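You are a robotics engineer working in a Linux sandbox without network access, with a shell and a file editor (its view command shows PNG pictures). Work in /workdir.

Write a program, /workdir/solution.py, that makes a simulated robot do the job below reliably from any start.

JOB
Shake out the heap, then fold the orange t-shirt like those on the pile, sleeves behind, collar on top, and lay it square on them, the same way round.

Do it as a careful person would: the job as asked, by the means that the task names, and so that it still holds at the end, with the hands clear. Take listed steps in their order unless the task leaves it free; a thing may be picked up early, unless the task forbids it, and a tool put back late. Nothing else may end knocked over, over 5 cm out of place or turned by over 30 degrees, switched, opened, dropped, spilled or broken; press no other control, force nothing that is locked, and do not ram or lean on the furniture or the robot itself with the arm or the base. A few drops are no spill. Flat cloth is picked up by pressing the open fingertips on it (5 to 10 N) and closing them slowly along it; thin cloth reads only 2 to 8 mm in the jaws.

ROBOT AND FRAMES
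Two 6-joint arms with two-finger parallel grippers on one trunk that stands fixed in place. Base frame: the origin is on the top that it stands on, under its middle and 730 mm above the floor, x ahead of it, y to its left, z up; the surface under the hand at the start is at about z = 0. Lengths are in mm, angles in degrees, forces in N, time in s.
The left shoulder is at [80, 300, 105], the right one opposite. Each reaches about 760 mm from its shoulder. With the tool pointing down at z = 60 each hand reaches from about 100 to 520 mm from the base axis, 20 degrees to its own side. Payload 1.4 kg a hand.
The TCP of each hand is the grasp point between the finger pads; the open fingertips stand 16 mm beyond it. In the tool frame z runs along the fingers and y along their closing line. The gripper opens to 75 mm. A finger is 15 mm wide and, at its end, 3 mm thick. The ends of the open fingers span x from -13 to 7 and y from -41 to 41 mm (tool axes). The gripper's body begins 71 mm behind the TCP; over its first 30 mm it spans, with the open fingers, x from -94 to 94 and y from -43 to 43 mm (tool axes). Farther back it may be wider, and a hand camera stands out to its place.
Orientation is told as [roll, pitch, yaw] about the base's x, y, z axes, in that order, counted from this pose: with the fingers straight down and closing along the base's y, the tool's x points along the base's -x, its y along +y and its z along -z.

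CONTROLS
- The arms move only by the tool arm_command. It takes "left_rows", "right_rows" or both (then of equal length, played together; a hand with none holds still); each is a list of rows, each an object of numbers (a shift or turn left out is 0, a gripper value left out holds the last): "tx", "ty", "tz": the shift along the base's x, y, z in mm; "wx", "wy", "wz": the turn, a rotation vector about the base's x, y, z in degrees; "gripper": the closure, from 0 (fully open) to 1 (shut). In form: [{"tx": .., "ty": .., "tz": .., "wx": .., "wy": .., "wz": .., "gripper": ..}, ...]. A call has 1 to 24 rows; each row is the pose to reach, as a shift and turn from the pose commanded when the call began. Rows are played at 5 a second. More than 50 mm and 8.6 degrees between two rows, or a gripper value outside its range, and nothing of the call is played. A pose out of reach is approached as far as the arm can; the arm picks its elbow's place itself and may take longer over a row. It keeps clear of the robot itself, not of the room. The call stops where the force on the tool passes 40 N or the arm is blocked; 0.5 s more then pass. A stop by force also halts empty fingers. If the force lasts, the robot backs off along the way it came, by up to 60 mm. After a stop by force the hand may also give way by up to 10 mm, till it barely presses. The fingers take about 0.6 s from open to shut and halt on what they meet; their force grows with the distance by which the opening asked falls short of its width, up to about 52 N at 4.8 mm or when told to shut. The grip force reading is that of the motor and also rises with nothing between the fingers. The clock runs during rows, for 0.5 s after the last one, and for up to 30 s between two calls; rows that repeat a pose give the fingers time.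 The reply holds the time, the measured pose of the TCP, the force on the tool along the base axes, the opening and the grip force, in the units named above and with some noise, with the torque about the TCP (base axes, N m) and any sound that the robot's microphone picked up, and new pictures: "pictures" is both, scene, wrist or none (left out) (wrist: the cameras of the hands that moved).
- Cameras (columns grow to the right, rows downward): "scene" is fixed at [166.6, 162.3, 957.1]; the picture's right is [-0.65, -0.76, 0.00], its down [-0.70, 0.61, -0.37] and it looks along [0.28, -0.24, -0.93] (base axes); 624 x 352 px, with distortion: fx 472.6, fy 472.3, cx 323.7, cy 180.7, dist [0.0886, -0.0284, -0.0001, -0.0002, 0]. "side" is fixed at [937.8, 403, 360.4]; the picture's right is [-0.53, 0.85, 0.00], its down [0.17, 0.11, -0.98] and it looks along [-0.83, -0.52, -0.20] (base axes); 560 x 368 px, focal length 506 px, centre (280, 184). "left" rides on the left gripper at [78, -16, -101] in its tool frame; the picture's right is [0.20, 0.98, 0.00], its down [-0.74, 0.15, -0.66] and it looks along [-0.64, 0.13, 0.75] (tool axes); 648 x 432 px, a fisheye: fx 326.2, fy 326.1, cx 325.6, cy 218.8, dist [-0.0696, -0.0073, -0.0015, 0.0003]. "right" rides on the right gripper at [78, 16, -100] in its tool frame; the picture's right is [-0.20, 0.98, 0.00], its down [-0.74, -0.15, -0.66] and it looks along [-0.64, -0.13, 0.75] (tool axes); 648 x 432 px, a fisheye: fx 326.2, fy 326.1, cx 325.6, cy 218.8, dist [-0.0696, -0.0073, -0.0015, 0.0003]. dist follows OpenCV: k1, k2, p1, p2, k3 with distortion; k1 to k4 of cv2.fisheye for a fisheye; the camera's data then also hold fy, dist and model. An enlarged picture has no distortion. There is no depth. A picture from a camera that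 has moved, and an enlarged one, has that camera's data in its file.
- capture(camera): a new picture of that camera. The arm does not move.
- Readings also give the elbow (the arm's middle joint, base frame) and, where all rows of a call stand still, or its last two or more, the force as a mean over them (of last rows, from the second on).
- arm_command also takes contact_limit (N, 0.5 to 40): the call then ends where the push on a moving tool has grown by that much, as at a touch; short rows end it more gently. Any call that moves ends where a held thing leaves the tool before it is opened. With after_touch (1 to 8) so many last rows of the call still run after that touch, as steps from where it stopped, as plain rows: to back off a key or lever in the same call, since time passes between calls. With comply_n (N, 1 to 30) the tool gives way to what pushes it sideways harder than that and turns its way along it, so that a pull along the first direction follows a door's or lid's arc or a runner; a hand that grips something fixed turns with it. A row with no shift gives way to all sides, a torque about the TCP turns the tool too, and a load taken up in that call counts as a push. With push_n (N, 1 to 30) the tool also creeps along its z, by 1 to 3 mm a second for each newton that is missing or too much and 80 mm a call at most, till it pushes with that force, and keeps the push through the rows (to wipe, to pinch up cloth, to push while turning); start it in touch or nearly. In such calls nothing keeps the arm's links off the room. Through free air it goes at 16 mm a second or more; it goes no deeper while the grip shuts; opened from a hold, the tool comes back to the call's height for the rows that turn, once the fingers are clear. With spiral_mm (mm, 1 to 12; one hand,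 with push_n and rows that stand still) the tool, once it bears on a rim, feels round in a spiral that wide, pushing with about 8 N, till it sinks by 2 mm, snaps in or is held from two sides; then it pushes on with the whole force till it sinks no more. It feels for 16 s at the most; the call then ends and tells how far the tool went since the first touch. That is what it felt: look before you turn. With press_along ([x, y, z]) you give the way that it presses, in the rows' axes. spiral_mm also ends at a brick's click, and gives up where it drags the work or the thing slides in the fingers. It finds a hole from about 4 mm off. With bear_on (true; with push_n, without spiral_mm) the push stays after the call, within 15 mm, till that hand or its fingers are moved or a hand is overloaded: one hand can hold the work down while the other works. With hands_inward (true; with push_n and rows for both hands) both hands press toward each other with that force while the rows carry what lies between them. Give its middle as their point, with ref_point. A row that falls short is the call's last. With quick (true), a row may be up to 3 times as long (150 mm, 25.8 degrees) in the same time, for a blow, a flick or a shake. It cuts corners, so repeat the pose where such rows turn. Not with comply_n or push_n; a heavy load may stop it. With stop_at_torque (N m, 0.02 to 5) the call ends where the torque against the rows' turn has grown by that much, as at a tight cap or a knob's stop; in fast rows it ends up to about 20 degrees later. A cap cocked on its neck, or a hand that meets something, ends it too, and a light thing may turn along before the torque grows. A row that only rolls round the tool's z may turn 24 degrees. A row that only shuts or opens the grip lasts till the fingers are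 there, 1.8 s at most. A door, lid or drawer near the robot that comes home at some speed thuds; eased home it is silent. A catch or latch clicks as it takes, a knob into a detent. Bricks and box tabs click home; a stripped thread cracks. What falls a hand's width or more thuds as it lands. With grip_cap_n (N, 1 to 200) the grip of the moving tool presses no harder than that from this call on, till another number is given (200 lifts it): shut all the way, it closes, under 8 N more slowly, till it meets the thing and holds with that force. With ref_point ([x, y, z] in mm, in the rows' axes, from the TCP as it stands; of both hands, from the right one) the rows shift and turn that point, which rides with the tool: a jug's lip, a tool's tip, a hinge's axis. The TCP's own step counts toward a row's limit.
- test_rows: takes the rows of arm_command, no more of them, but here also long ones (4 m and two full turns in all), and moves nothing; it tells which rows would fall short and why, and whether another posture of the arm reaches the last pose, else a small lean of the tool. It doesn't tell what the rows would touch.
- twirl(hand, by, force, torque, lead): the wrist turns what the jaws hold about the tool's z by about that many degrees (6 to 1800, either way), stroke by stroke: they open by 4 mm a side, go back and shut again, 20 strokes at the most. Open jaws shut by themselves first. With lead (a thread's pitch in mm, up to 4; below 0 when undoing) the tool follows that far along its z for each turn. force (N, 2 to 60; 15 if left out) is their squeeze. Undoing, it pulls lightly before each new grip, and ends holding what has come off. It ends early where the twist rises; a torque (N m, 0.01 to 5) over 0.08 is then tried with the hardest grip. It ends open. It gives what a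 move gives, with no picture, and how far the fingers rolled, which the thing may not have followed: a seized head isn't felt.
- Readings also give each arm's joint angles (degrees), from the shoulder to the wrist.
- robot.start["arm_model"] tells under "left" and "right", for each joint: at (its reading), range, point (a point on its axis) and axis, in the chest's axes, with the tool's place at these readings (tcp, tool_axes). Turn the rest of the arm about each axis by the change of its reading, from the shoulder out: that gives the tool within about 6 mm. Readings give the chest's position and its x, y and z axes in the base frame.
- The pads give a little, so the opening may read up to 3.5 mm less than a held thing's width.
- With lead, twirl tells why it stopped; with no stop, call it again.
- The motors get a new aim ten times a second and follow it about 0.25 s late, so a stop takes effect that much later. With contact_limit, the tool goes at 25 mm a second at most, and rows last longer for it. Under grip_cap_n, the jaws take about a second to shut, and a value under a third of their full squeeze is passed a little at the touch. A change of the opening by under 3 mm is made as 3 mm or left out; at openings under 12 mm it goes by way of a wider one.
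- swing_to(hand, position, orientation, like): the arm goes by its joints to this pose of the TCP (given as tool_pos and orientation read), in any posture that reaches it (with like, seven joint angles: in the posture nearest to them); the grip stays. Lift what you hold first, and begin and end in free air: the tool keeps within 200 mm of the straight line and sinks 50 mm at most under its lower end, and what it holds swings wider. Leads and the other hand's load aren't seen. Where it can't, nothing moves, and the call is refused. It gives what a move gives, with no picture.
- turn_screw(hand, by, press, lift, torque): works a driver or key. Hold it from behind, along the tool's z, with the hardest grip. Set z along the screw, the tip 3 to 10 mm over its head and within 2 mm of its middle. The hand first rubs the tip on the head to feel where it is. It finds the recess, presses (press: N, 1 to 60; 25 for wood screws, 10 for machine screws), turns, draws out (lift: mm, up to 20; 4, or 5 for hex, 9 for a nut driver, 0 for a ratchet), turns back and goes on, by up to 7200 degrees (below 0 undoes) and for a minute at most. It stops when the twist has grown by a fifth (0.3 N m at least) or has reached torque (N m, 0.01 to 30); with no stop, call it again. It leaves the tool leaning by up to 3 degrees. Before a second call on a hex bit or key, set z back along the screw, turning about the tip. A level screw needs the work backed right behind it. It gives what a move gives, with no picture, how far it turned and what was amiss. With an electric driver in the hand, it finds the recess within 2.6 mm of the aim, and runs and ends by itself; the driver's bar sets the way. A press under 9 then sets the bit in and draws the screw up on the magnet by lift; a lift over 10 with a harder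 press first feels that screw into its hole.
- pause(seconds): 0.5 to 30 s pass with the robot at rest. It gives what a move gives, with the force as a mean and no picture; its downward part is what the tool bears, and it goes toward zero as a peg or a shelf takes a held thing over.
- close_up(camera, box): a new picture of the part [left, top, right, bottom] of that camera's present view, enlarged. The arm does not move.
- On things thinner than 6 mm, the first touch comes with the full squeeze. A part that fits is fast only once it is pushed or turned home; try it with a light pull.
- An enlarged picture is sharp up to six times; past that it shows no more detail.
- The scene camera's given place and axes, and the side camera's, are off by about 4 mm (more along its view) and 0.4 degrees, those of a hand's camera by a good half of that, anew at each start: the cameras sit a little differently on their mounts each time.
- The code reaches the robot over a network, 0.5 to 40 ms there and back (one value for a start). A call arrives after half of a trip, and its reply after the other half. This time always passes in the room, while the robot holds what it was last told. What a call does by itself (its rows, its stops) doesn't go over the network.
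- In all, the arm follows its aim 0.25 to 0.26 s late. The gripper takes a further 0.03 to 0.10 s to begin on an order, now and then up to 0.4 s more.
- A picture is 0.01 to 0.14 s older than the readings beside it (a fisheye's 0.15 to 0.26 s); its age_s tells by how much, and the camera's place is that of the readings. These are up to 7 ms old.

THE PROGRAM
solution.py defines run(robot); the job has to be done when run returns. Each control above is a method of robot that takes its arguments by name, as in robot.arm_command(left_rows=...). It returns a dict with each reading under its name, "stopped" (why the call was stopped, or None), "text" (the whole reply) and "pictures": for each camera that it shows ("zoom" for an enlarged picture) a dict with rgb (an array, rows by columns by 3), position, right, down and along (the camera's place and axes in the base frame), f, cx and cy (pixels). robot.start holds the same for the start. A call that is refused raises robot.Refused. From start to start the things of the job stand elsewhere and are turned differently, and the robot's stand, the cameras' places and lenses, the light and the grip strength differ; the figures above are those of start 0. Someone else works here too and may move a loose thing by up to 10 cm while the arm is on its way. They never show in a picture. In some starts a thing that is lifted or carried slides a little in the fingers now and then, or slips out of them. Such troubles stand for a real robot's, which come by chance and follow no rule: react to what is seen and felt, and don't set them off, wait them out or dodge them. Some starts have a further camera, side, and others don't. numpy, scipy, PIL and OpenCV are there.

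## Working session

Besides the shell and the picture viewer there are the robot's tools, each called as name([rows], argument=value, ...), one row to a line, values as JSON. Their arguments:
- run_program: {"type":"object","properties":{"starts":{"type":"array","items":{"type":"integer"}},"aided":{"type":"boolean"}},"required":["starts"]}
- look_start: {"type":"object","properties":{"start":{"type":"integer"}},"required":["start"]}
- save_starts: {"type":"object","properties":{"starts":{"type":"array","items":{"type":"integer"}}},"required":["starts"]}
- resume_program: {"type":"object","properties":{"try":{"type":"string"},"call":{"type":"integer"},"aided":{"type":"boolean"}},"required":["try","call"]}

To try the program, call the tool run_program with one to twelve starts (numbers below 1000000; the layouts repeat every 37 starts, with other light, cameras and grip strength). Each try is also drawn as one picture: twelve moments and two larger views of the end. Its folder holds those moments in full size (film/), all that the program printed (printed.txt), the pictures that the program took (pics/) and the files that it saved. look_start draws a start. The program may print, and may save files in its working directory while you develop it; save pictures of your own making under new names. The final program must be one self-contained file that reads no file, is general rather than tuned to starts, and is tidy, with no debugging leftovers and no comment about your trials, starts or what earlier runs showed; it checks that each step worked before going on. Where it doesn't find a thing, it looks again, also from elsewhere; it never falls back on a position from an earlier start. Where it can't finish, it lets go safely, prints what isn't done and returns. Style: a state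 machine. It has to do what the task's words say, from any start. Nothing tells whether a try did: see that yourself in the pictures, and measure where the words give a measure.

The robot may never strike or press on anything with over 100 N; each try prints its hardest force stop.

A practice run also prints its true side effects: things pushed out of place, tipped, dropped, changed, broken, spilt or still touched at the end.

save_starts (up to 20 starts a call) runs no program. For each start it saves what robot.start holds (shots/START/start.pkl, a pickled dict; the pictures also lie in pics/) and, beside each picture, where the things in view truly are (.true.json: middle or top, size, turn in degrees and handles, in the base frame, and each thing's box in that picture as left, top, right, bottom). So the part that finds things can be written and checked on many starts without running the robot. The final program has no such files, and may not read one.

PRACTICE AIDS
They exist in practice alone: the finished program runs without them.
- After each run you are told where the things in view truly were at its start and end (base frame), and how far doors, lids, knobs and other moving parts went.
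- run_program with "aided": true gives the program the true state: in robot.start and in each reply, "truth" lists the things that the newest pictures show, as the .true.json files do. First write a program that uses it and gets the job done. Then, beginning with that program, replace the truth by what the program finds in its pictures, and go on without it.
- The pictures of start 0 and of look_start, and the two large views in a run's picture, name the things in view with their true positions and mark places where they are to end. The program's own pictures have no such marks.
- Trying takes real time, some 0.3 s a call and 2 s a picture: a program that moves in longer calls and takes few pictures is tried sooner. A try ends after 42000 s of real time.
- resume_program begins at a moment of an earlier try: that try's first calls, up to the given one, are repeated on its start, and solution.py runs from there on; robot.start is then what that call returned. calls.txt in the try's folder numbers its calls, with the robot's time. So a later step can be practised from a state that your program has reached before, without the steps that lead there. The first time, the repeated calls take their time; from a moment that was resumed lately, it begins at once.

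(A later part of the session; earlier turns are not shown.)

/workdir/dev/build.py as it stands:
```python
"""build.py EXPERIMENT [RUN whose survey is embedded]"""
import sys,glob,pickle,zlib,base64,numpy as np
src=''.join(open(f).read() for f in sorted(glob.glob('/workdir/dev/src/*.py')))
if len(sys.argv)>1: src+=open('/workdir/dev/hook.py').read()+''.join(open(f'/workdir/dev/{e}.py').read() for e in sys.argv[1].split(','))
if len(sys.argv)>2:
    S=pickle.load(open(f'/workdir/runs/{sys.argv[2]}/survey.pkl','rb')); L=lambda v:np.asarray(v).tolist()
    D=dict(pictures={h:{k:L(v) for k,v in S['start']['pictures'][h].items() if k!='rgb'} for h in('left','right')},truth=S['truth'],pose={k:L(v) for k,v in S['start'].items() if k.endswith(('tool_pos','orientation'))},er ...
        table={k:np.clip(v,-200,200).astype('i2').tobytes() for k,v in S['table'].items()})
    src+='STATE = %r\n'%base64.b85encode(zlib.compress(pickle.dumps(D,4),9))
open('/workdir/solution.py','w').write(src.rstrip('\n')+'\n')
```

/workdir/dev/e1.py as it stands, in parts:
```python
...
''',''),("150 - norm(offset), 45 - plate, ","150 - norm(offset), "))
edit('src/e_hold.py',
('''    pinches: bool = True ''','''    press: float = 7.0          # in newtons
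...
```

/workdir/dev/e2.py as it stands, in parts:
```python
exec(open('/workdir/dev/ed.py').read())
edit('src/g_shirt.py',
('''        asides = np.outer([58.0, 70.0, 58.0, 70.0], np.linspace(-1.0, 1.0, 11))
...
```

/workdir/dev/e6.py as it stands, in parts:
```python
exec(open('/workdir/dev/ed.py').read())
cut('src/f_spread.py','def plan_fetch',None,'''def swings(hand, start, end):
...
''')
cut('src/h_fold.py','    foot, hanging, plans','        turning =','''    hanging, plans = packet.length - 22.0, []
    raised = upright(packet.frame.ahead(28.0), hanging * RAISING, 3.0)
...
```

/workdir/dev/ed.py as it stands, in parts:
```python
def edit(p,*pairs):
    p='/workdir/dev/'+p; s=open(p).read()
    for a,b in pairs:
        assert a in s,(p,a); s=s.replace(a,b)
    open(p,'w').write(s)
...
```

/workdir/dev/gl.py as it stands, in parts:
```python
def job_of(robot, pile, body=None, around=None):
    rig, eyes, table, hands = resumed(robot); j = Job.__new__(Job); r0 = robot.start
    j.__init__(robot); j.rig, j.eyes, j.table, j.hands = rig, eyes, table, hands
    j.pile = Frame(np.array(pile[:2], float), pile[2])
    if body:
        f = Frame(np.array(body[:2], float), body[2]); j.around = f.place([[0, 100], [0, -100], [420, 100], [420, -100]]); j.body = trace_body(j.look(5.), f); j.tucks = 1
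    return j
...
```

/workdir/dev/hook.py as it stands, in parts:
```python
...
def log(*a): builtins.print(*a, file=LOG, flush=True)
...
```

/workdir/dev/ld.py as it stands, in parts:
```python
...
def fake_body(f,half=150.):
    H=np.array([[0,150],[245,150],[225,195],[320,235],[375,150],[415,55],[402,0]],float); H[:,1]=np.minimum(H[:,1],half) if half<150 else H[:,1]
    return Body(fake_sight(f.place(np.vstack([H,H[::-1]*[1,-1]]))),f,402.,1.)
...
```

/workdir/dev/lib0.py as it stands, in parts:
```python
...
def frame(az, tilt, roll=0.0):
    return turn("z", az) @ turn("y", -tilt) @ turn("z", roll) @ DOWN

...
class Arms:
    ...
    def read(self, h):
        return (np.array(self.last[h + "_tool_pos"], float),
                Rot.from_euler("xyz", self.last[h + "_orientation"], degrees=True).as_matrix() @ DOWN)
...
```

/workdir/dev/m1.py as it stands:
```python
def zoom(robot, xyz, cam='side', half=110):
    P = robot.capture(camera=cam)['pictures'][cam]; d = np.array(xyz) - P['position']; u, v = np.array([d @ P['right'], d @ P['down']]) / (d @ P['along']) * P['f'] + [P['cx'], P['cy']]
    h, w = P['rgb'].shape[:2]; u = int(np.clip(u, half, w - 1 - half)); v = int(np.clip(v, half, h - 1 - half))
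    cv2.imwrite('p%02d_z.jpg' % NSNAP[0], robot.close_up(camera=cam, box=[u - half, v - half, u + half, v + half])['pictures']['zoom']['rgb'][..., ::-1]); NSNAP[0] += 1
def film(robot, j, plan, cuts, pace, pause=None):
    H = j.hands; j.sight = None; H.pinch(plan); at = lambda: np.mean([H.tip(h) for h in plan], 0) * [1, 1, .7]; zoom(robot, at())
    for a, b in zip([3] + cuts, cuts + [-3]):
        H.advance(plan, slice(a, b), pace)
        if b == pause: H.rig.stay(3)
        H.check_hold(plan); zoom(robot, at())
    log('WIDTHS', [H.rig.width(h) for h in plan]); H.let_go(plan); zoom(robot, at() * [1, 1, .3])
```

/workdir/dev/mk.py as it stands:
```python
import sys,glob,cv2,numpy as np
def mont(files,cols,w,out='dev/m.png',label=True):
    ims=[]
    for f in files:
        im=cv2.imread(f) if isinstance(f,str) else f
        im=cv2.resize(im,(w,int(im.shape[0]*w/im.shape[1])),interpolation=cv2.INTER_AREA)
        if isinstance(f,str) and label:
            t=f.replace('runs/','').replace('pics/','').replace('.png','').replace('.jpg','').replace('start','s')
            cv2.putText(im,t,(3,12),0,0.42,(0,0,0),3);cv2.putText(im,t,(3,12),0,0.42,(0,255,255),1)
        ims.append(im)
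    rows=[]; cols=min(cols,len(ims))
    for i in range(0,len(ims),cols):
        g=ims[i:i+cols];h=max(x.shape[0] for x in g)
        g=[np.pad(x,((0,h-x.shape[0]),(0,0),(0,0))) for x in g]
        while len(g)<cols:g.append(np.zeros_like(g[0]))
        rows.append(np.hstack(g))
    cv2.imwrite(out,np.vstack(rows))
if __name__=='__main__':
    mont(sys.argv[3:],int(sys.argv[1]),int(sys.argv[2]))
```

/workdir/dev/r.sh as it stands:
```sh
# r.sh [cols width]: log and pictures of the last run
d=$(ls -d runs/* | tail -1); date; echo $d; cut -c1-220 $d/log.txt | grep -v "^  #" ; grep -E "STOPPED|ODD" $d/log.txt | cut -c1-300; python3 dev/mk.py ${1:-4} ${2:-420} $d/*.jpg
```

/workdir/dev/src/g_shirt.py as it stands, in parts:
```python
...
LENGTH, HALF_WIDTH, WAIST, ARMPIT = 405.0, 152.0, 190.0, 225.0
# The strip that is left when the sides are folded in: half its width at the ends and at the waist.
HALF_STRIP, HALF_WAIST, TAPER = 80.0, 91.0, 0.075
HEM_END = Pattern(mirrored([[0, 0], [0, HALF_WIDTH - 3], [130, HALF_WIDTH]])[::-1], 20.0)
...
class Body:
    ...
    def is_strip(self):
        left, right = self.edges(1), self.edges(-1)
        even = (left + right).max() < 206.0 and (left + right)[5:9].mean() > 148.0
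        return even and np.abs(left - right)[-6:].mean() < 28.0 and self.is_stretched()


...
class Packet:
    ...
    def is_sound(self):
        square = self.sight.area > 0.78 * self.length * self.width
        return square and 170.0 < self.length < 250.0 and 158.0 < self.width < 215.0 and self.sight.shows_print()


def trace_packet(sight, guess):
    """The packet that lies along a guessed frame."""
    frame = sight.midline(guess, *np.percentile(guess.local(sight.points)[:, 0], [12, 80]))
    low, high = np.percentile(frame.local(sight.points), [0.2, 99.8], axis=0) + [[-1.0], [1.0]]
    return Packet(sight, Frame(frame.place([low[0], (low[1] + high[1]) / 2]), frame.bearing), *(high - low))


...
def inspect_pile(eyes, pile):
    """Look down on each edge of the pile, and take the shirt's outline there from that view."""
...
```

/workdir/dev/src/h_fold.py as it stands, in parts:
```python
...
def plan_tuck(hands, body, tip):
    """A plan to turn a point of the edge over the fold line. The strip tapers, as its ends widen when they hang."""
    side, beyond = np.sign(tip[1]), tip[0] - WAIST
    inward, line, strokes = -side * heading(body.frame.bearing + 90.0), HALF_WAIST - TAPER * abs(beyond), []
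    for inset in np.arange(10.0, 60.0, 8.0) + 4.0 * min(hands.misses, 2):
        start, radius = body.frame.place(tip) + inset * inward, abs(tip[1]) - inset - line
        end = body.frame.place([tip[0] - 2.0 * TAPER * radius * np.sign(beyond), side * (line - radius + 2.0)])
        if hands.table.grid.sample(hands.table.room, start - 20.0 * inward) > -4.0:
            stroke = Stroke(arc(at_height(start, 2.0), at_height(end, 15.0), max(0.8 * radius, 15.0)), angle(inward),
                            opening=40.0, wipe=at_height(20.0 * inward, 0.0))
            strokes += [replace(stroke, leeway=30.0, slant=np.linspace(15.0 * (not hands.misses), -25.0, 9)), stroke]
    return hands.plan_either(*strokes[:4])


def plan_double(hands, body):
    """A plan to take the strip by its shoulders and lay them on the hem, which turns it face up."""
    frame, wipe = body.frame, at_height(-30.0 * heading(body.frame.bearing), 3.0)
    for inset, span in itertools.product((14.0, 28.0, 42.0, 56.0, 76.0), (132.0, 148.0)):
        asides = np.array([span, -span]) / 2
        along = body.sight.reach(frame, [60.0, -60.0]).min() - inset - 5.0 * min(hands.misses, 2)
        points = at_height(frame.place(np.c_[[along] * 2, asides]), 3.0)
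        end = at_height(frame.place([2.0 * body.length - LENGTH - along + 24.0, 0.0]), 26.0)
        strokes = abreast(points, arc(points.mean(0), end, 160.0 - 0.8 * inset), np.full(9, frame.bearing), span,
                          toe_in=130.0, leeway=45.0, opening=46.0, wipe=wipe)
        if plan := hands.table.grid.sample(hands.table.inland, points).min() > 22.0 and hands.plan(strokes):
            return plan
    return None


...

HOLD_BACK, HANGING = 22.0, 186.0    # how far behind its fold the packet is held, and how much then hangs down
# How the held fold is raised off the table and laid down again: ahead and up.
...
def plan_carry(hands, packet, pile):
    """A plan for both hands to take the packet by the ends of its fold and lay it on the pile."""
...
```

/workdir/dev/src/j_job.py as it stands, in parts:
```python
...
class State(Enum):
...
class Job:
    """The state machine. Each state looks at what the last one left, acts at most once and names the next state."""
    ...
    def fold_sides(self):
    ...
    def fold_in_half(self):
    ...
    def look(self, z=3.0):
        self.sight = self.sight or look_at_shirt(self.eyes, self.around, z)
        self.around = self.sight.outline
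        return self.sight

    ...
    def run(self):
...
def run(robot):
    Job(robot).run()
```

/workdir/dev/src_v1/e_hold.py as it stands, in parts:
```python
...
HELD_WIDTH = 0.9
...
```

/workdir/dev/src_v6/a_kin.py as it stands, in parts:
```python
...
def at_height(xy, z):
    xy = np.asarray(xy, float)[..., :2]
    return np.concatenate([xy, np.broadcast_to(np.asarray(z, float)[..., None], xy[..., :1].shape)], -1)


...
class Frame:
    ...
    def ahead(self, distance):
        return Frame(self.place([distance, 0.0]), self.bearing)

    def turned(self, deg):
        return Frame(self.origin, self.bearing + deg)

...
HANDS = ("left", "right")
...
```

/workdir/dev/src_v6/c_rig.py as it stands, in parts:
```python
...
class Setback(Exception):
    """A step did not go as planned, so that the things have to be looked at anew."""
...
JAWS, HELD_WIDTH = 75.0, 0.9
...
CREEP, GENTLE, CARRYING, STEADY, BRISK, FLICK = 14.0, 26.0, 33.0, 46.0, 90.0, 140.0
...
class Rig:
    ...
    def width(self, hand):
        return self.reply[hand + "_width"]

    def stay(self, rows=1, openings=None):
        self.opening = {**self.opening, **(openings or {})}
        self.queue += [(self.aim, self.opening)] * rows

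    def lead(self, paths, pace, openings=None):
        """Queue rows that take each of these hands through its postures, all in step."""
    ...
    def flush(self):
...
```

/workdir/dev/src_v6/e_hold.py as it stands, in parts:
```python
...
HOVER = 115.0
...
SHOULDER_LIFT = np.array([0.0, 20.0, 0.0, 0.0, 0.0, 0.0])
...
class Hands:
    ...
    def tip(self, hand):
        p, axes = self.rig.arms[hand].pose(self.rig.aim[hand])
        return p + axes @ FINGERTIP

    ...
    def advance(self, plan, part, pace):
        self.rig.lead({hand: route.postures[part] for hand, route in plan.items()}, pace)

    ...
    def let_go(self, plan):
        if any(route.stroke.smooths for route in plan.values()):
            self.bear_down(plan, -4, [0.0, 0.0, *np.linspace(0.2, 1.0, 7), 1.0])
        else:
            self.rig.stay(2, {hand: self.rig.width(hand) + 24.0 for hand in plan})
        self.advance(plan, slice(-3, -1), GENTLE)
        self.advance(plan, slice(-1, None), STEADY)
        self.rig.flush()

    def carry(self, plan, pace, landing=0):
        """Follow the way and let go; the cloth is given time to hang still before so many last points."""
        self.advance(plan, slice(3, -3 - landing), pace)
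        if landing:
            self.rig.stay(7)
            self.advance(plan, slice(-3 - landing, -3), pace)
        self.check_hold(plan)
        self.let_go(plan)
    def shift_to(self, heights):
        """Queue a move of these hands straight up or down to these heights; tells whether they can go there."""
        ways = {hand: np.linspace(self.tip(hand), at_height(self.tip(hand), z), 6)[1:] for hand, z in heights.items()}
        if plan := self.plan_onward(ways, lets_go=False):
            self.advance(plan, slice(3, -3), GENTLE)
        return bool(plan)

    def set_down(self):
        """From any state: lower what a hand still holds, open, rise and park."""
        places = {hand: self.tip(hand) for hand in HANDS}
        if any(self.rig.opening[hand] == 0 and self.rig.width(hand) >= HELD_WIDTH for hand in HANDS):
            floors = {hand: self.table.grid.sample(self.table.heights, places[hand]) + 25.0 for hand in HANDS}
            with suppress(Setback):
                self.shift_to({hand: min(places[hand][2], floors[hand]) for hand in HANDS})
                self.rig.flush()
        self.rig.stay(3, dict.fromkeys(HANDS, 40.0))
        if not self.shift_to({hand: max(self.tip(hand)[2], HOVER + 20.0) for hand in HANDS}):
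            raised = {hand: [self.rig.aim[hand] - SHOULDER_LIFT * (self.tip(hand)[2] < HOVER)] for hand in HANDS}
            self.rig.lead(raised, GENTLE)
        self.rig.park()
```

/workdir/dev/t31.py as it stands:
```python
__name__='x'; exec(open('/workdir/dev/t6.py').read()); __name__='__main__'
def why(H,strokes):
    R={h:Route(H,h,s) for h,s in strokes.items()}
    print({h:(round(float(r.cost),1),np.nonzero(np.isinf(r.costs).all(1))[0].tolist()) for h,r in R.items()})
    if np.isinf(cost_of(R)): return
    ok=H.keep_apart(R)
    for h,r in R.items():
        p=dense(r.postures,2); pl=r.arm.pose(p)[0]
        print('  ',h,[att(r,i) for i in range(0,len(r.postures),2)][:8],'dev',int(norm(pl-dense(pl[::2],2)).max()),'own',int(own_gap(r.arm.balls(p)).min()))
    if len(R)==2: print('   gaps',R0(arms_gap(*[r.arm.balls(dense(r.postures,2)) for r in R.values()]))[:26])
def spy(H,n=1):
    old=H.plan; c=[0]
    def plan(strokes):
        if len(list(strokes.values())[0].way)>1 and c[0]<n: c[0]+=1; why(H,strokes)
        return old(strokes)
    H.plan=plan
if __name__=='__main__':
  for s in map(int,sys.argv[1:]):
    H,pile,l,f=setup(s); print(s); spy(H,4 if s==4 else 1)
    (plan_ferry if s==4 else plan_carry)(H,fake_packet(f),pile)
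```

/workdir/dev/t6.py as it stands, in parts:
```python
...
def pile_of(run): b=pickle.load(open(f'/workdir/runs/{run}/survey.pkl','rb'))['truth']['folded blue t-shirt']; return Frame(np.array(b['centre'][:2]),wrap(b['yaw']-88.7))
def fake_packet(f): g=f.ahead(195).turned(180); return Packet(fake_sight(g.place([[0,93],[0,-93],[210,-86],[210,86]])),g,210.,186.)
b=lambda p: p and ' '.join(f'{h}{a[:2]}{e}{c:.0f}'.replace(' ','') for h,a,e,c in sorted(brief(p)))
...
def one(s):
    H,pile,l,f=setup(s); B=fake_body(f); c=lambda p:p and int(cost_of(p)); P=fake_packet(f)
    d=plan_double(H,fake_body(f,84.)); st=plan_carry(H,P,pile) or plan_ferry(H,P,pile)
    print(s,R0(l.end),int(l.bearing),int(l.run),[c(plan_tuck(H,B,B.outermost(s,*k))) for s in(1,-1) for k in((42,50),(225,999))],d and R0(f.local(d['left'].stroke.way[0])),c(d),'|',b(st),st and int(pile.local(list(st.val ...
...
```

```bash
cd /workdir; cp -r dev/src dev/src_v7; cat > /tmp/e.py <<'E'
exec(open('/workdir/dev/ed.py').read())
edit('src/g_shirt.py',("HALF_STRIP, HALF_WAIST, TAPER = 80.0, 91.0, 0.075","HALF_STRIP, HALF_WAIST, TAPER = 69.0, 77.0, 0.06"),
 ("(left + right).max() < 206.0 and (left + right)[5:9].mean() > 148.0","(left + right).max() < 206.0 and (left + right)[5:9].mean() > 135.0"),
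 ("158.0 < self.width < 215.0","145.0 < self.width < 215.0"))
edit('src/h_fold.py',("side * (line - radius + 2.0)])","side * max(line - radius + 2.0, 6.0 - HALF_STRIP)])"),
 ("(132.0, 148.0)):","(118.0, 134.0)):"),("[60.0, -60.0]","[52.0, -52.0]"),("along + 24.0","along + 58.0"),("22.0, 186.0 ","22.0, 180.0 "))
edit('src/e_hold.py',("""        self.advance(plan, slice(-1, None), STEADY)
        self.rig.flush()
""","""        self.advance(plan, slice(-1, None), STEADY)
        if self.cloth_clings():
            raise Setback("the shirt clings to a finger")

    def cloth_clings(self):
        \"\"\"Shut the jaws, which should be empty, and tell whether they meet cloth.\"\"\"
        self.rig.stay(1, dict.fromkeys(HANDS, 0.0))
        self.rig.flush()
        return any(self.rig.width(hand) >= HELD_WIDTH for hand in HANDS)
"""),
("""        self.rig.stay(3, dict.fromkeys(HANDS, 40.0))
        if not self.shift_to({hand: max(self.tip(hand)[2], HOVER + 20.0) for hand in HANDS}):
            raised = {hand: [self.rig.aim[hand] - SHOULDER_LIFT * (self.tip(hand)[2] < HOVER)] for hand in HANDS}
            self.rig.lead(raised, GENTLE)
""","""        for opening, height in ((40.0, HOVER + 20.0), (JAWS, 250.0), (JAWS, 350.0)):
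            self.rig.stay(3, dict.fromkeys(HANDS, opening))
            if not self.shift_to({hand: max(self.tip(hand)[2], height) for hand in HANDS}):
                self.rig.lead({h: [self.rig.aim[h] - SHOULDER_LIFT * (self.tip(h)[2] < HOVER)] for h in HANDS}, GENTLE)
            if not self.cloth_clings():
                break
"""))
edit('t6.py',("fake_body(f,84.)","fake_body(f,72.)"),("[[0,93],[0,-93],[210,-86],[210,86]]","[[0,83],[0,-83],[210,-80],[210,80]]"))
E
python3 /tmp/e.py; time python3 dev/t6.py | sort -n | cut -c1-200; python3 dev/t31.py 10
```

```text
0 [240, -320] 24 450 [0, 4, 0, 2] [400, 59] 10 | l(-15,-20)(-15,-10,0)4 r(0,0)(0,-40,15)6 -90 in 31 cl 35
1 [220, -290] 18 450 [1, 3, 0, 1] [400, 67] 7 | l(-15,-20)(-15,-10,0)3 r(0,0)(0,-30,15)4 -90 in 15 cl 29
2 [210, -250] 12 450 [1, 3, 0, 1] [401, 59] 7 | l(0,0)(0,-10,0)2 r(0,0)(0,-40,0)5 -90 in 15 cl 22
3 [260, -320] 30 449 [0, 1, 0, 3] [401, 59] 9 | l(-15,-30)(-15,-20,15)6 r(0,0)(0,-20,15)4 -90 in 51 cl 55
4 [200, 250] -18 450 [1, 1, 2, 1] [386, 59] 7 | l(0,0)(30,20,15)15 -88 in 21 cl -5
5 [240, -280] 24 450 [0, 2, 0, 2] [400, 59] 9 | l(15,0)(15,-10,0)2 r(0,0)(0,-40,30)8 -90 in 33 cl 26
6 [250, -280] 30 450 [0, 3, 0, 2] [401, 59] 10 | r(0,0)(15,0,0)5 -88 in 105 cl 30
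7 [190, -260] 12 450 [2, 3, 1, 1] [359, 59] 6 | l(0,-10)(0,-10,0)2 r(-15,0)(-15,-10,15)2 -90 in -27 cl 15
8 [210, -290] 18 450 [2, 3, 1, 1] [400, 59] 7 | l(15,0)(15,-10,0)2 r(0,0)(0,-30,15)4 -90 in 9 cl 21
9 [170, -20] -18 448 [3, 4, 2, 1] [400, 59] 9 | l(0,0)(0,-10,0)2 r(-15,0)(-15,20,-15)3 -90 in 27 cl 40
10 [280, -390] 36 444 [4, 1, 0, 4] [400, 59] 11 | l(45,-30)(45,10,15)8 r(-15,0)(-15,-20,30)5 -90 in 3 cl 26
11 [190, -260] 12 450 [3, 3, 2, 1] [373, 59] 6 | l(0,0)(0,-10,0)2 r(-15,0)(-15,-10,15)2 -90 in -3 cl 9
12 [210, -230] 12 450 [1, 4, 0, 1] [401, 59] 8 | l(0,0)(0,0,0)2 r(0,0)(0,-40,15)6 -90 in 21 cl 44
13 [250, -280] 30 450 [0, 1, 0, 2] [401, 59] 6 | l(-15,0)(-15,-20,15)4 r(0,0)(0,-20,15)4 -90 in 61 cl 48
14 [220, -290] 18 450 [0, 3, 0, 2] [400, 59] 8 | l(15,0)(15,-10,0)2 r(0,0)(0,-40,0)5 -90 in 27 cl 26
15 [190, -220] 12 450 [2, 3, 1, 1] [387, 59] 8 | l(0,0)(0,-10,0)2 r(0,0)(0,-10,30)4 -90 in -3 cl 21
16 [190, -230] 12 450 [2, 3, 2, 0] [387, 59] 7 | l(0,0)(0,-10,0)2 r(0,0)(0,-10,15)2 -90 in -3 cl 21
17 [230, -230] 24 450 [0, 3, 0, 1] [400, 59] 5 | r(0,0)(15,0,0)4 -88 in 127 cl 51
18 [180, -200] 12 450 [1, 4, 2, 1] [359, 59] 5 | l(0,0)(0,0,0)2 r(0,0)(0,-20,15)3 -90 in -27 cl 15
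19 [250, -260] 30 449 [0, 1, 0, 2] [401, 59] 5 | l(0,0)(0,-10,0)2 r(-15,0)(-15,-20,30)5 -90 in 45 cl 46
20 [200, -250] 12 450 [2, 3, 1, 1] [387, 59] 6 | l(0,0)(0,-10,0)2 r(-15,0)(-15,-20,15)3 -90 in 3 cl 21
21 [260, -310] 30 447 [0, 3, 0, 3] [401, 59] 9 | l(15,0)(15,-10,0)3 r(-15,0)(-15,-20,30)5 -90 in 45 cl 41
22 [210, -320] 18 450 [1, None, 1, 2] [386, 59] 7 | l(-15,-20)(-15,-10,15)4 r(0,0)(0,-10,0)2 -90 in -3 cl -30
23 [200, -260] 12 450 [1, 3, 0, 1] [373, 59] 6 | l(0,0)(0,-10,0)2 r(0,0)(0,-20,15)3 -90 in -3 cl 9
24 [230, -270] 24 450 [0, 2, 0, 2] [400, 59] 6 | l(0,0)(0,-10,0)2 r(0,0)(0,-40,30)8 -90 in 33 cl 47
25 [220, 240] -36 450 [0, 6, 0, 1] [400, 59] 4 | l(0,0)(0,-10,0)4 -88 in 13 cl 40
26 [200, -260] 18 450 [2, 3, 1, 0] [386, 59] 6 | l(0,0)(0,-10,0)2 r(-15,0)(-15,-10,30)4 -90 in -3 cl 33
27 [220, -250] 24 450 [0, 1, 0, 1] [400, 59] 5 | l(15,0)(15,-10,0)2 r(0,0)(0,-20,15)4 -90 in 27 cl 44
28 [200, -250] 18 450 [2, 2, 1, 0] [400, 59] 5 | l(0,0)(0,-10,0)2 r(0,0)(0,-10,15)2 -90 in 15 cl 39
29 [220, -220] 24 450 [0, 1, 0, 1] [400, 59] 5 | l(0,0)(0,-20,0)2 r(-15,0)(-15,-20,30)5 -90 in 69 cl 51
30 [230, 230] -42 450 [0, 3, 0, 1] [401, 59] 4 | l(0,0)(0,-10,0)3 -88 in 22 cl 43
31 [230, -240] 24 450 [0, 2, 0, 1] [400, 59] 5 | l(0,0)(0,-10,0)2 r(-15,0)(-15,-20,30)5 -90 in 33 cl 26
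32 [170, 20] 18 448 [2, 3, 3, 4] [400, 59] 9 | l(0,0)(0,0,0)3 -88 in 13 cl 3
33 [270, -330] 30 439 [0, 2, 0, 4] [401, 59] 9 | l(15,20)(15,-30,0)6 r(0,0)(0,-20,30)5 -90 in 63 cl 40
34 [230, -290] 30 450 [1, 1, 1, 2] [401, 59] 6 | l(15,0)(15,-20,-15)4 r(0,0)(0,-10,30)4 -90 in 15 cl 9
35 [190, -250] 12 450 [3, 3, 1, 0] [373, 59] 6 | l(0,-10)(0,0,0)2 r(-15,0)(-15,-20,15)3 -90 in -15 cl 35
36 [260, -300] 30 446 [0, 2, 0, 2] [401, 59] 7 | l(15,10)(15,-10,-15)4 r(-15,0)(-15,-20,30)5 -90 in 33 cl 45
10
{'left': (inf, [2]), 'right': (5.1, [])}
real	1m22.482s
user	2m39.093s
sys	0m2.414s
```

```bash
cd /workdir; cat > dev/m2.py <<'E'

def main(robot):
    if robot.start['time_s'] < 1: return Job(robot).run()
    j = job_of(robot, (PILE0), (229, -300, 33))
    while j.fold_sides() is State.FOLD_SIDES: pass
    j.fold_in_half(); log('NOTE packet at call', robot.n)
    p = trace_packet(j.look(10.0), j.body.frame.ahead(WAIST).turned(180.0))
    film(robot, j, plan_carry(j.hands, p, j.pile), [6, 8, 11, 14, 17], CARRYING, 11)
    inspect_pile(j.eyes, j.pile); zoom(robot, at_height(j.pile.origin, 60.))
E
grep ^PILE runs/045_start13/log.txt; sed -n 120,132p runs/045_start13/calls.txt | cut -c1-120; P=$(grep ^PILE runs/045_start13/log.txt | tail -1 | sed -E 's/PILE \[(.*), (.*)\] ([-0-9.]*) \(.*/\1, \2, \3/'); echo $P; sed -i "s/PILE0/$P/" dev/m2.py; python3 dev/build.py trace,gl,x1,m1,m2 045_start13; python3 -c "import solution"
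```

```text
PILE [474, 202] -21.2 ('truth at', [-2, 1], -2.8)
PILE [474, 202] -21.5 ('truth at', [-1, 0], -2.5)
120 165.1 s arm_command
121 165.1 s capture
122 168.0 s arm_command
123 168.1 s capture
124 170.8 s arm_command
125 171.9 s arm_command
126 171.9 s capture
127 178.3 s arm_command
128 179.0 s arm_command
129 181.9 s arm_command
130 183.9 s arm_command
131 186.7 s arm_command
132 186.7 s capture
474, 202, -21.5
```

resume_program(try="045_start13", call=126, aided=true)

```text
start 13: the program ran to its end; ended at 332 s after 104 calls; force stops 0; side effects: none; picture: runs/046_start13/film.png
truly, at the start (base frame, mm): orange t-shirt middle [435.0, -253.0, 31.0], its own corners (two of the hem, then the upper outer ends) [[502.0, -254.0, 2.0], [447.0, -255.0, 2.0], [406.0, -156.0, 1.0], [487.0, -331.0, 1.0]], the middle of its top edge [333.0, -238.0, 2.0], 21% lying open; folded blue t-shirt middle [473.0, 203.0, 39.0], turned 66.0 degrees; folded white t-shirt middle [479.0, 206.0, 18.0], turned 63.0 degrees; linen board middle [476.0, 207.0, 4.0], turned 65.0 degrees; small wash basket middle [151.0, -614.0, 33.0], turned 93.0 degrees
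truly, at the end (base frame, mm): orange t-shirt middle [494.0, 199.0, 65.0], its own corners (two of the hem, then the upper outer ends) [[412.0, 207.0, 57.0], [444.0, 274.0, 56.0], [494.0, 238.0, 61.0], [442.0, 180.0, 58.0]], the middle of its top edge [375.0, 244.0, 51.0], 30% lying open; folded blue t-shirt middle [473.0, 203.0, 39.0], turned 66.0 degrees; folded white t-shirt middle [479.0, 206.0, 18.0], turned 63.0 degrees; linen board middle [476.0, 207.0, 4.0], turned 65.0 degrees; small wash basket middle [151.0, -614.0, 33.0], turned 93.0 degrees
```

```bash
cd /workdir; sh dev/r.sh 5 380
```

```text
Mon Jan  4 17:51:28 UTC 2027
runs/046_start13
BODY [226, -303] 33 len 397 k 4.6 [152, 151, 150, 148, 147, 158, 167] [149, 154, 156, 157, 170, 219, 179]
BODY [226, -303] 33 len 396 k 4.6 [152, 151, 150, 148, 147, 157, 166] [149, 154, 156, 158, 167, 219, 179]
LOOK 0 0 #8 fold_sides  call 8 area 124612 {'own_corners': [[307, -420, 23], [171, -155, 14], [460, -24, 13], [565, -317, 1]], 'neck': [572, -83, 2], 'top_z': 27, 'lies_open': 0.87}
PINCH [('r', (-15, 0, 0), (-15, 0, 0), 0.9)]
BODY [226, -303] 33 len 395 k 3.4 [68, 72, 75, 80, 109, 142, 154] [150, 155, 157, 157, 171, 218, 178]
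LOOK 1 1 #18 fold_sides  call 18 area 104088 {'own_corners': [[304, -422, 20], [255, -292, 8], [447, -41, 14], [565, -317, 1]], 'neck': [566, -81, 4], 'top_z': 29, 'lies_open': 0.74}
PINCH [('r', (-15, 0, 0), (-15, 10, 0), 0.8)]
BODY [225, -301] 33 len 391 k 4.2 [66, 72, 75, 78, 108, 138, 158] [65, 72, 77, 95, 189, 186, 152]
LOOK 2 2 #28 fold_sides  call 28 area 84120 {'own_corners': [[229, -279, 30], [255, -292, 7], [447, -41, 14], [537, -330, 1]], 'neck': [565, -83, 4], 'top_z': 43, 'lies_open': 0.6}
PINCH [('r', (0, -10, 0), (0, -10, 0), 1.0)]
BODY [224, -306] 34 len 394 k 4.3 [65, 71, 74, 73, 75, 78, 74] [65, 71, 77, 97, 189, 185, 149]
LOOK 3 3 #41 fold_sides  call 41 area 74224 {'own_corners': [[229, -278, 30], [255, -292, 7], [486, -100, 5], [537, -330, 1]], 'neck': [564, -83, 2], 'top_z': 43, 'lies_open': 0.53}
PINCH [('r', (0, -10, 0), (0, 0, 0), 0.6)]
BODY [224, -304] 33 len 391 k 5.3 [64, 71, 75, 76, 80, 82, 77] [64, 72, 77, 80, 81, 76, 77]
STATE fold_sides -> FOLD_IN_HALF call 54 t 269 real 257 cpu 0.3
BODY [224, -304] 33 len 391 k 5.2 [64, 71, 75, 76, 80, 83, 77] [64, 72, 77, 80, 80, 76, 77]
LOOK 4 4 #54 fold_in_half  call 54 area 58256 {'own_corners': [[230, -279, 30], [255, -292, 7], [483, -99, 5], [408, -161, 18]], 'neck': [564, -83, 2], 'top_z': 42, 'lies_open': 0.43}
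PINCH [('r', (15, 10, 0), (15, 20, 0), 2.2), ('l', (0, -30, 0), (0, -10, -15), 3.9)]
STATE fold_in_half -> STACK call 59 t 285 real 367 cpu 0.7
NOTE packet at call 59
PACKET [361, -204] 217.8 [174, 179] fill 0.68
LOOK 5 5 #66 fold_in_half  call 66 area 21252 {'own_corners': [[232, -284, 20], [255, -293, 7], [306, -230, 35], [333, -237, 16]], 'neck': [285, -262, 44], 'top_z': 62, 'lies_open': 0.2}
PINCH [('l', (0, 0, 0), (0, -20, 15), 4.0), ('r', (0, 0, 0), (0, -20, 15), 4.1)]
WIDTHS [6.1, 4.8]
OVERHANG far,left,near,right [11, 15, -1, 18] b [4, 2, 2, 3] skew 2 fill 0.83 collar -4 7.5 flaw 1.32 True 105.0
LACKS [[0, 0], [4, -2], [-26, 0], [-30, 0]] ([[-60, -18, 57], [-54, 56, 56], [5, 41, 61], [-22, -32, 58]], [-108, 3])
LOOK 6 6 #102 fold_in_half  call 102 area 43596 {'own_corners': [[412, 207, 57], [444, 274, 56], [494, 238, 61], [442, 180, 58]], 'neck': [375, 244, 51], 'top_z': 105, 'lies_open': 0.3}
```

View /workdir/dev/m.png

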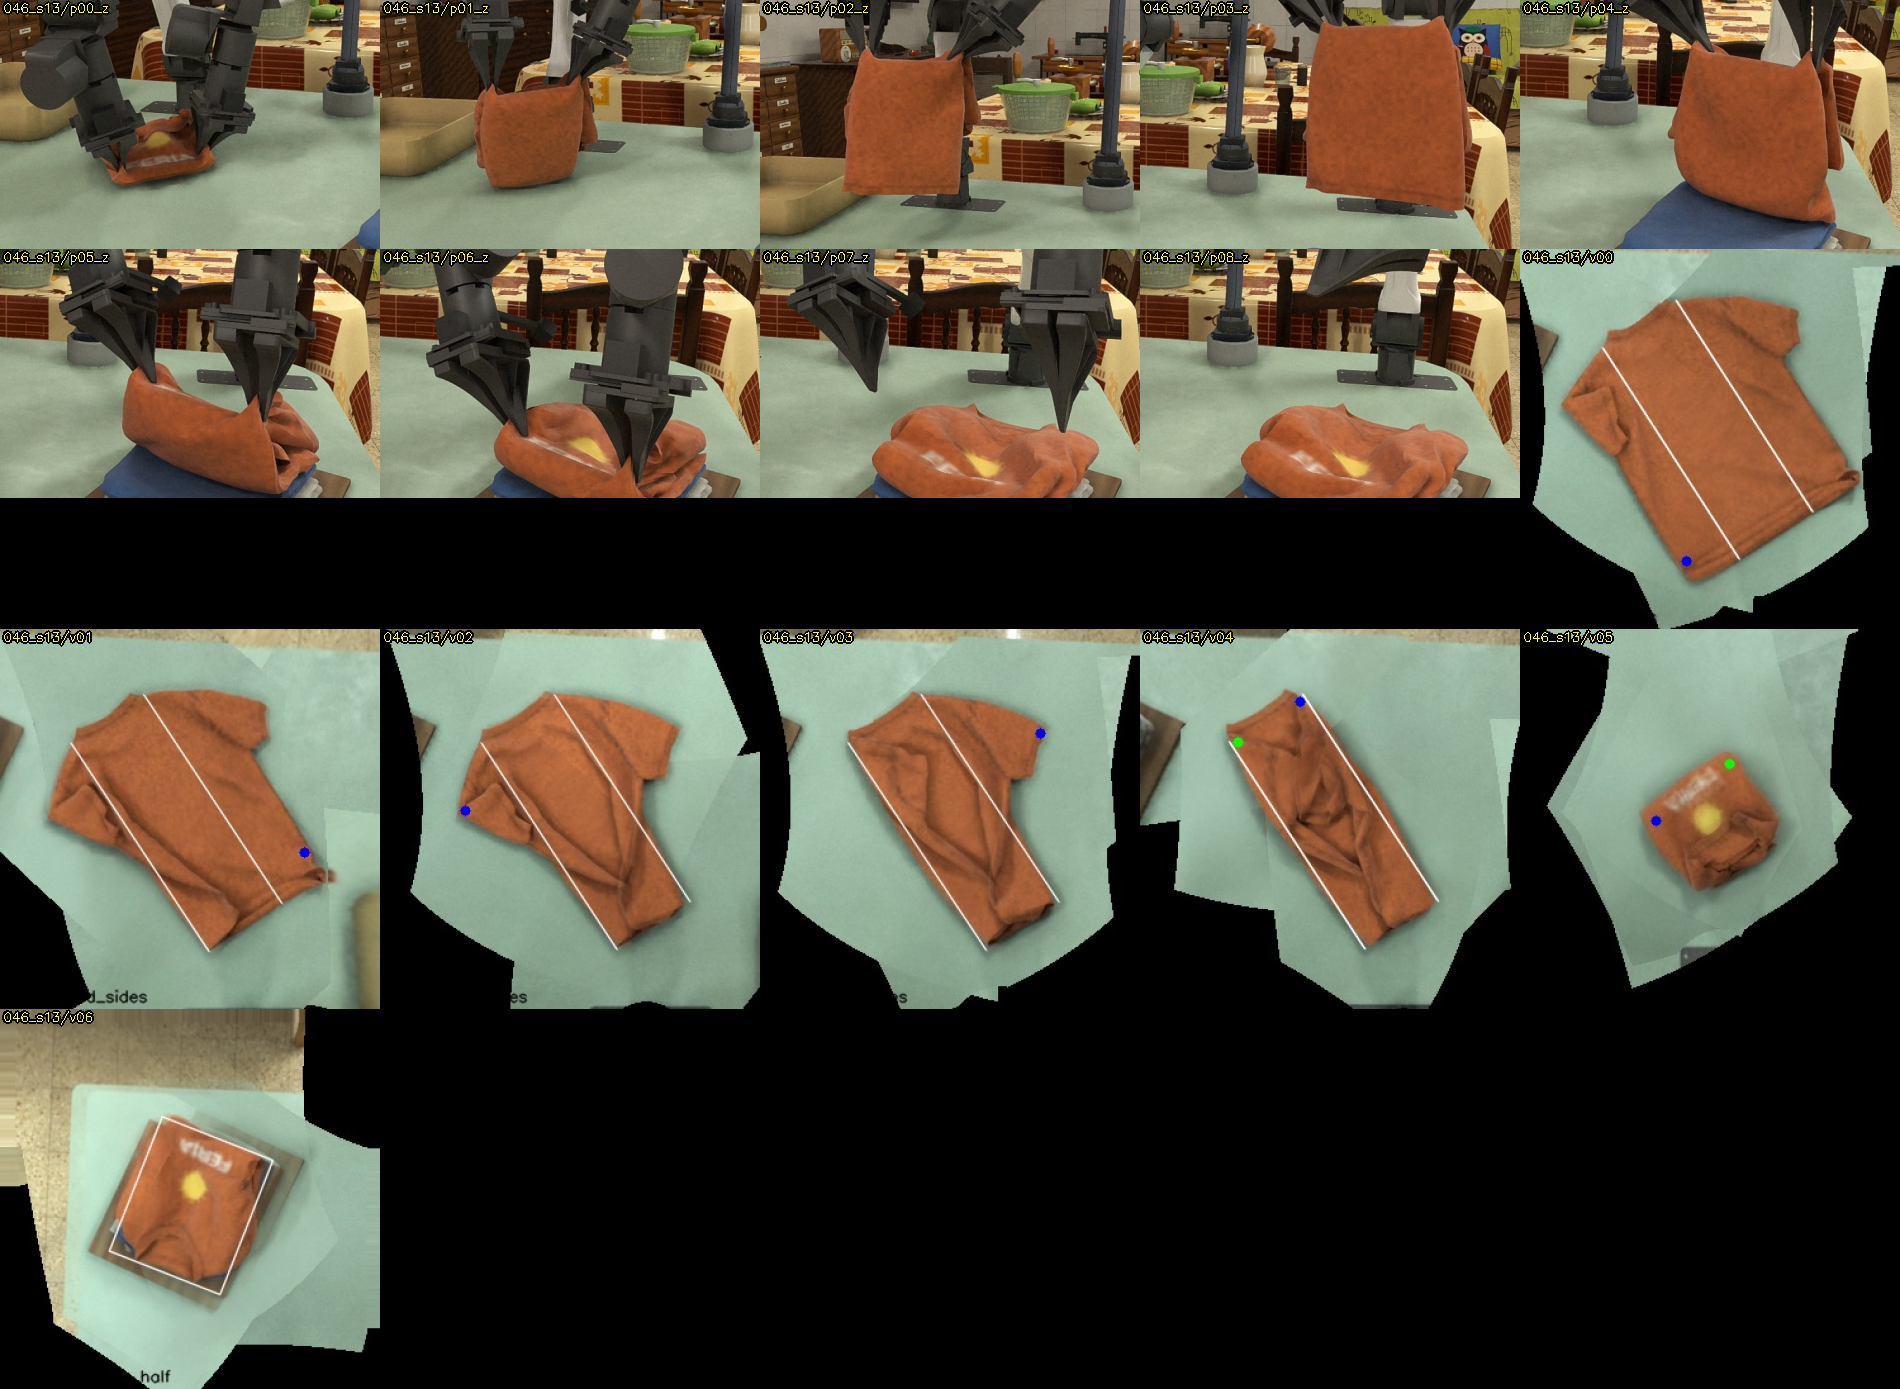

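```bash
cd /workdir; python3 dev/t30.py 036 037 | cut -c1-200; cat dev/src_v6/h_fold.py | sed -n 30,100p
```

```text
037_start1 stack pile 8 skew 9 off -9 u [-128, 120] w [187, 196, 178] 197 collar -14 | [373, -239] 20.8 [214, 187] l(15,-20,0),(15,-10,0)r(0,10,0),(15,0,30)
037_start10 stack pile 3 skew 3 off -3 u [-139, 100] w [155, 181, 207] 213 collar 17 | [406, -319] 21.7 [212, 179] l(0,-40,0),(0,-10,15)r(15,10,0),(15,20,30)
037_start10 stack pile 3 skew 2 off 1 u [-136, 99] w [159, 213, 249] 256 collar 34 | [385, -310] 27.0 [217, 175] l(0,-40,0),(0,-10,15)r(15,10,0),(15,20,30)
037_start17 ferry pile 179 skew 14 off -9 u [-120, 131] w [149, 134, 134] 152 collar -6 | [490, -103] 196.0 [229, 182] r(0,0,0),(15,0,0)
037_start2 stack pile 20 skew 2 off 0 u [-133, 116] w [163, 196, 203] 208 collar -18 | [369, -243] 9.3 [210, 171] l(0,-20,0),(0,-10,0)r(15,20,0),(15,20,30)
037_start22 stack pile -31 skew -0 off 13 u [-92, 127] w [175, 215, 152] 226 collar -12 | [371, -283] 19.4 [198, 181] l(-15,-30,0),(-15,-10,15)r(30,10,0),(60,20,15)
037_start22 stack pile -31 skew 6 off 0 u [-115, 114] w [183, 218, 178] 225 collar -35 | [351, -282] 15.7 [207, 177] l(0,-30,0),(0,-10,15)r(30,10,0),(60,20,15)
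037_start23 stack pile 9 skew 0 off 1 u [-131, 115] w [172, 199, 189] 212 collar -33 | [365, -260] 18.1 [208, 177] l(0,-30,0),(0,-10,0)r(15,10,0),(15,20,15)
037_start3 stack pile -25 skew -8 off 25 u [-113, 145] w [191, 195, 187] 205 collar -31 | [399, -272] 27.9 [219, 201] l(0,-30,0),(0,0,15)r(-30,-10,0),(-30,-40,0)
037_start30 ferry pile 138 skew 10 off -2 u [-97, 122] w [167, 176, 175] 184 collar 8 | [465, 14] 148.0 [215, 189] l(0,-10,0),(0,-10,0)
037_start5 stack pile 10 skew 7 off -10 u [-113, 113] w [194, 198, 181] 201 collar -2 | [401, -224] 22.8 [195, 192] l(0,-20,0),(0,-10,0)r(15,10,0),(15,10,45)
037_start8 stack pile 8 skew 2 off -2 u [-128, 116] w [163, 199, 214] 223 collar -10 | [355, -283] 7.1 [206, 183] l(0,-30,0),(0,0,0)r(15,10,0),(30,0,30)
037_start8 stack pile 7 skew 7 off -6 u [-126, 113] w [172, 193, 199] 203 collar -17 | [366, -250] 18.0 [211, 178] l(0,-20,0),(0,0,0)r(15,20,0),(30,0,30)
037_start9 stack pile 0 skew -1 off -5 u [-133, 129] w [178, 192, 208] 210 collar -6 | [318, -83] -24.3 [205, 174] l(0,20,0),(0,0,-15)r(45,0,0),(45,10,30)
037_start9 stack pile -1 skew -6 off 10 u [-131, 122] w [182, 205, 186] 212 collar -3 | [305, -83] -25.7 [217, 180] l(-30,20,0),(-75,-10,0)r(0,-20,0),(0,-40,-15)


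def rear_points(sight, frame, span, inset):
    """Places for both hands, square to a frame, this far inside the cloth's rear edge."""
    rear = -sight.reach(frame.turned(180.0), [-span / 2, span / 2])
    return at_height(frame.place(np.c_[np.minimum(rear.max(), rear + 8.0) + inset, [span / 2, -span / 2]]), 3.0)


def plan_double(hands, body, insets=(3.0, 15.0, 27.0)):
    """A plan to take the strip by its hem and lay that on the shoulders."""
    frame, wipe = body.frame, at_height(22.0 * heading(body.frame.bearing), 5.0)
    for inset, (span, leeway) in itertools.product(insets, ((122.0, 30.0), (136.0, 45.0))):
        points = rear_points(body.sight, frame, span, inset + 5.0 * min(hands.misses, 2))
        end = frame.place([2.0 * body.length - 438.0 - frame.local(points)[:, 0].mean(), 0.0])
        strokes = abreast(points, arc(points.mean(0), at_height(end, 26.0), 138.0 - inset), np.full(9, frame.bearing),
                          span, slant=np.linspace(9.0, -35.0, 9), leeway=leeway, opening=42.0 + inset, wipe=wipe)
        if plan := hands.plan(strokes):
            return plan
    return None


# ---------------------------------------------------------------- stacking

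# How a held edge is raised off the table and laid down again: ahead and up, as shares of the length that hangs.
RAISING = np.array([[0, 0], [0.06, 0.25], [0.25, 0.58], [0.55, 0.85], [0.8, 1.1], [0.8, 1.6]])
LAYING = np.array([[-0.96, 1.5], [-0.96, 1.2], [-0.93, 0.98], [-0.84, 0.83], [-0.67, 0.68], [-0.46, 0.52],
                   [-0.24, 0.36], [-0.07, 0.21], [0.0, 0.11]])


def upright(frame, profile, floor):
    """A way in the upright plane along a frame."""
    return at_height(frame.place(profile * [1.0, 0.0]), floor + profile[:, 1])


def plan_turn_over(hands, packet, target, floor):
    """A plan to take the face-down packet by both ends of its fold and lay it face up about a target."""
    span = packet.width - 54.0
    shortfall = 2.0 * FOLDED_HALF[0] - TURN_GAIN - packet.length
    points = rear_points(packet.sight, packet.frame, span, np.clip(8.0 + 0.6 * shortfall, 0.0, 18.0))
    raised = upright(Frame(points.mean(0)[:2], packet.frame.bearing), packet.length * RAISING, 3.0)
    for run in packet.length - np.array([0.0, 35.0, 60.0]):
        laid = upright(target.ahead(packet.length / 2 - 42.0), np.maximum(packet.length * LAYING, -run), floor)
        way = np.vstack([raised, np.linspace(raised[-1], laid[0], 4)[1:-1], laid])
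        facings = np.interp(np.arange(len(way)), [5, 8], [packet.frame.bearing, target.bearing])
        if plan := hands.plan(abreast(points, way, facings, span, slant=np.linspace(15.0, 0.0, len(way)),
                                      opening=52.0, wipe=at_height(48.0 * heading(target.bearing), 0.0))):
            return plan
    return None


def plan_ferry(hands, packet, pile):
    """A plan for one hand to take the face-up packet behind its fold and swing it round its own foot to the pile."""
    hand = min(HANDS, key=lambda h: norm(pile.origin - NOMINAL[h].foot[:2]))
    hanging, plans = packet.length - 22.0, []
    raised = upright(packet.frame.ahead(28.0), hanging * RAISING, 3.0)
    laid = upright(pile.ahead(94.0), hanging * LAYING, PILE_TOP)
    laid[-1, 2] = PILE_TOP + 8.0
    for swing, rounds in itertools.product(swings(hand, raised[-1], laid[0]), (0.0, 360.0)):
        way = np.vstack([raised, swing, laid])
        turning = (pile.bearing + 180.0 - packet.frame.bearing) % 360.0 - rounds
        across = packet.frame.bearing + 90.0 + np.interp(np.arange(len(way)), [5, 13], [0.0, turning])
        plans.append(hands.plan({hand: Stroke(way, across, 5.0, opening=JAWS, press=9.0, smooths=True)}))
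    return min(filter(None, plans), key=cost_of, default=None)


def plan_stopover(hands, packet, pile):
    """A plan to turn the packet over on the table, at a place from which one hand can take it on to the pile."""
    for ahead, deg in itertools.product((40.0, -20.0, 100.0), (0.0, 25.0, -25.0)):
        target = packet.frame.ahead(ahead).turned(deg)
        turned = replace(packet, frame=target.ahead(FOLDED_HALF[0]).turned(180.0))
        clear = hands.table.grid.sample(hands.table.room, target.place(CORNERS * FOLDED_HALF)).min() > 15.0
```

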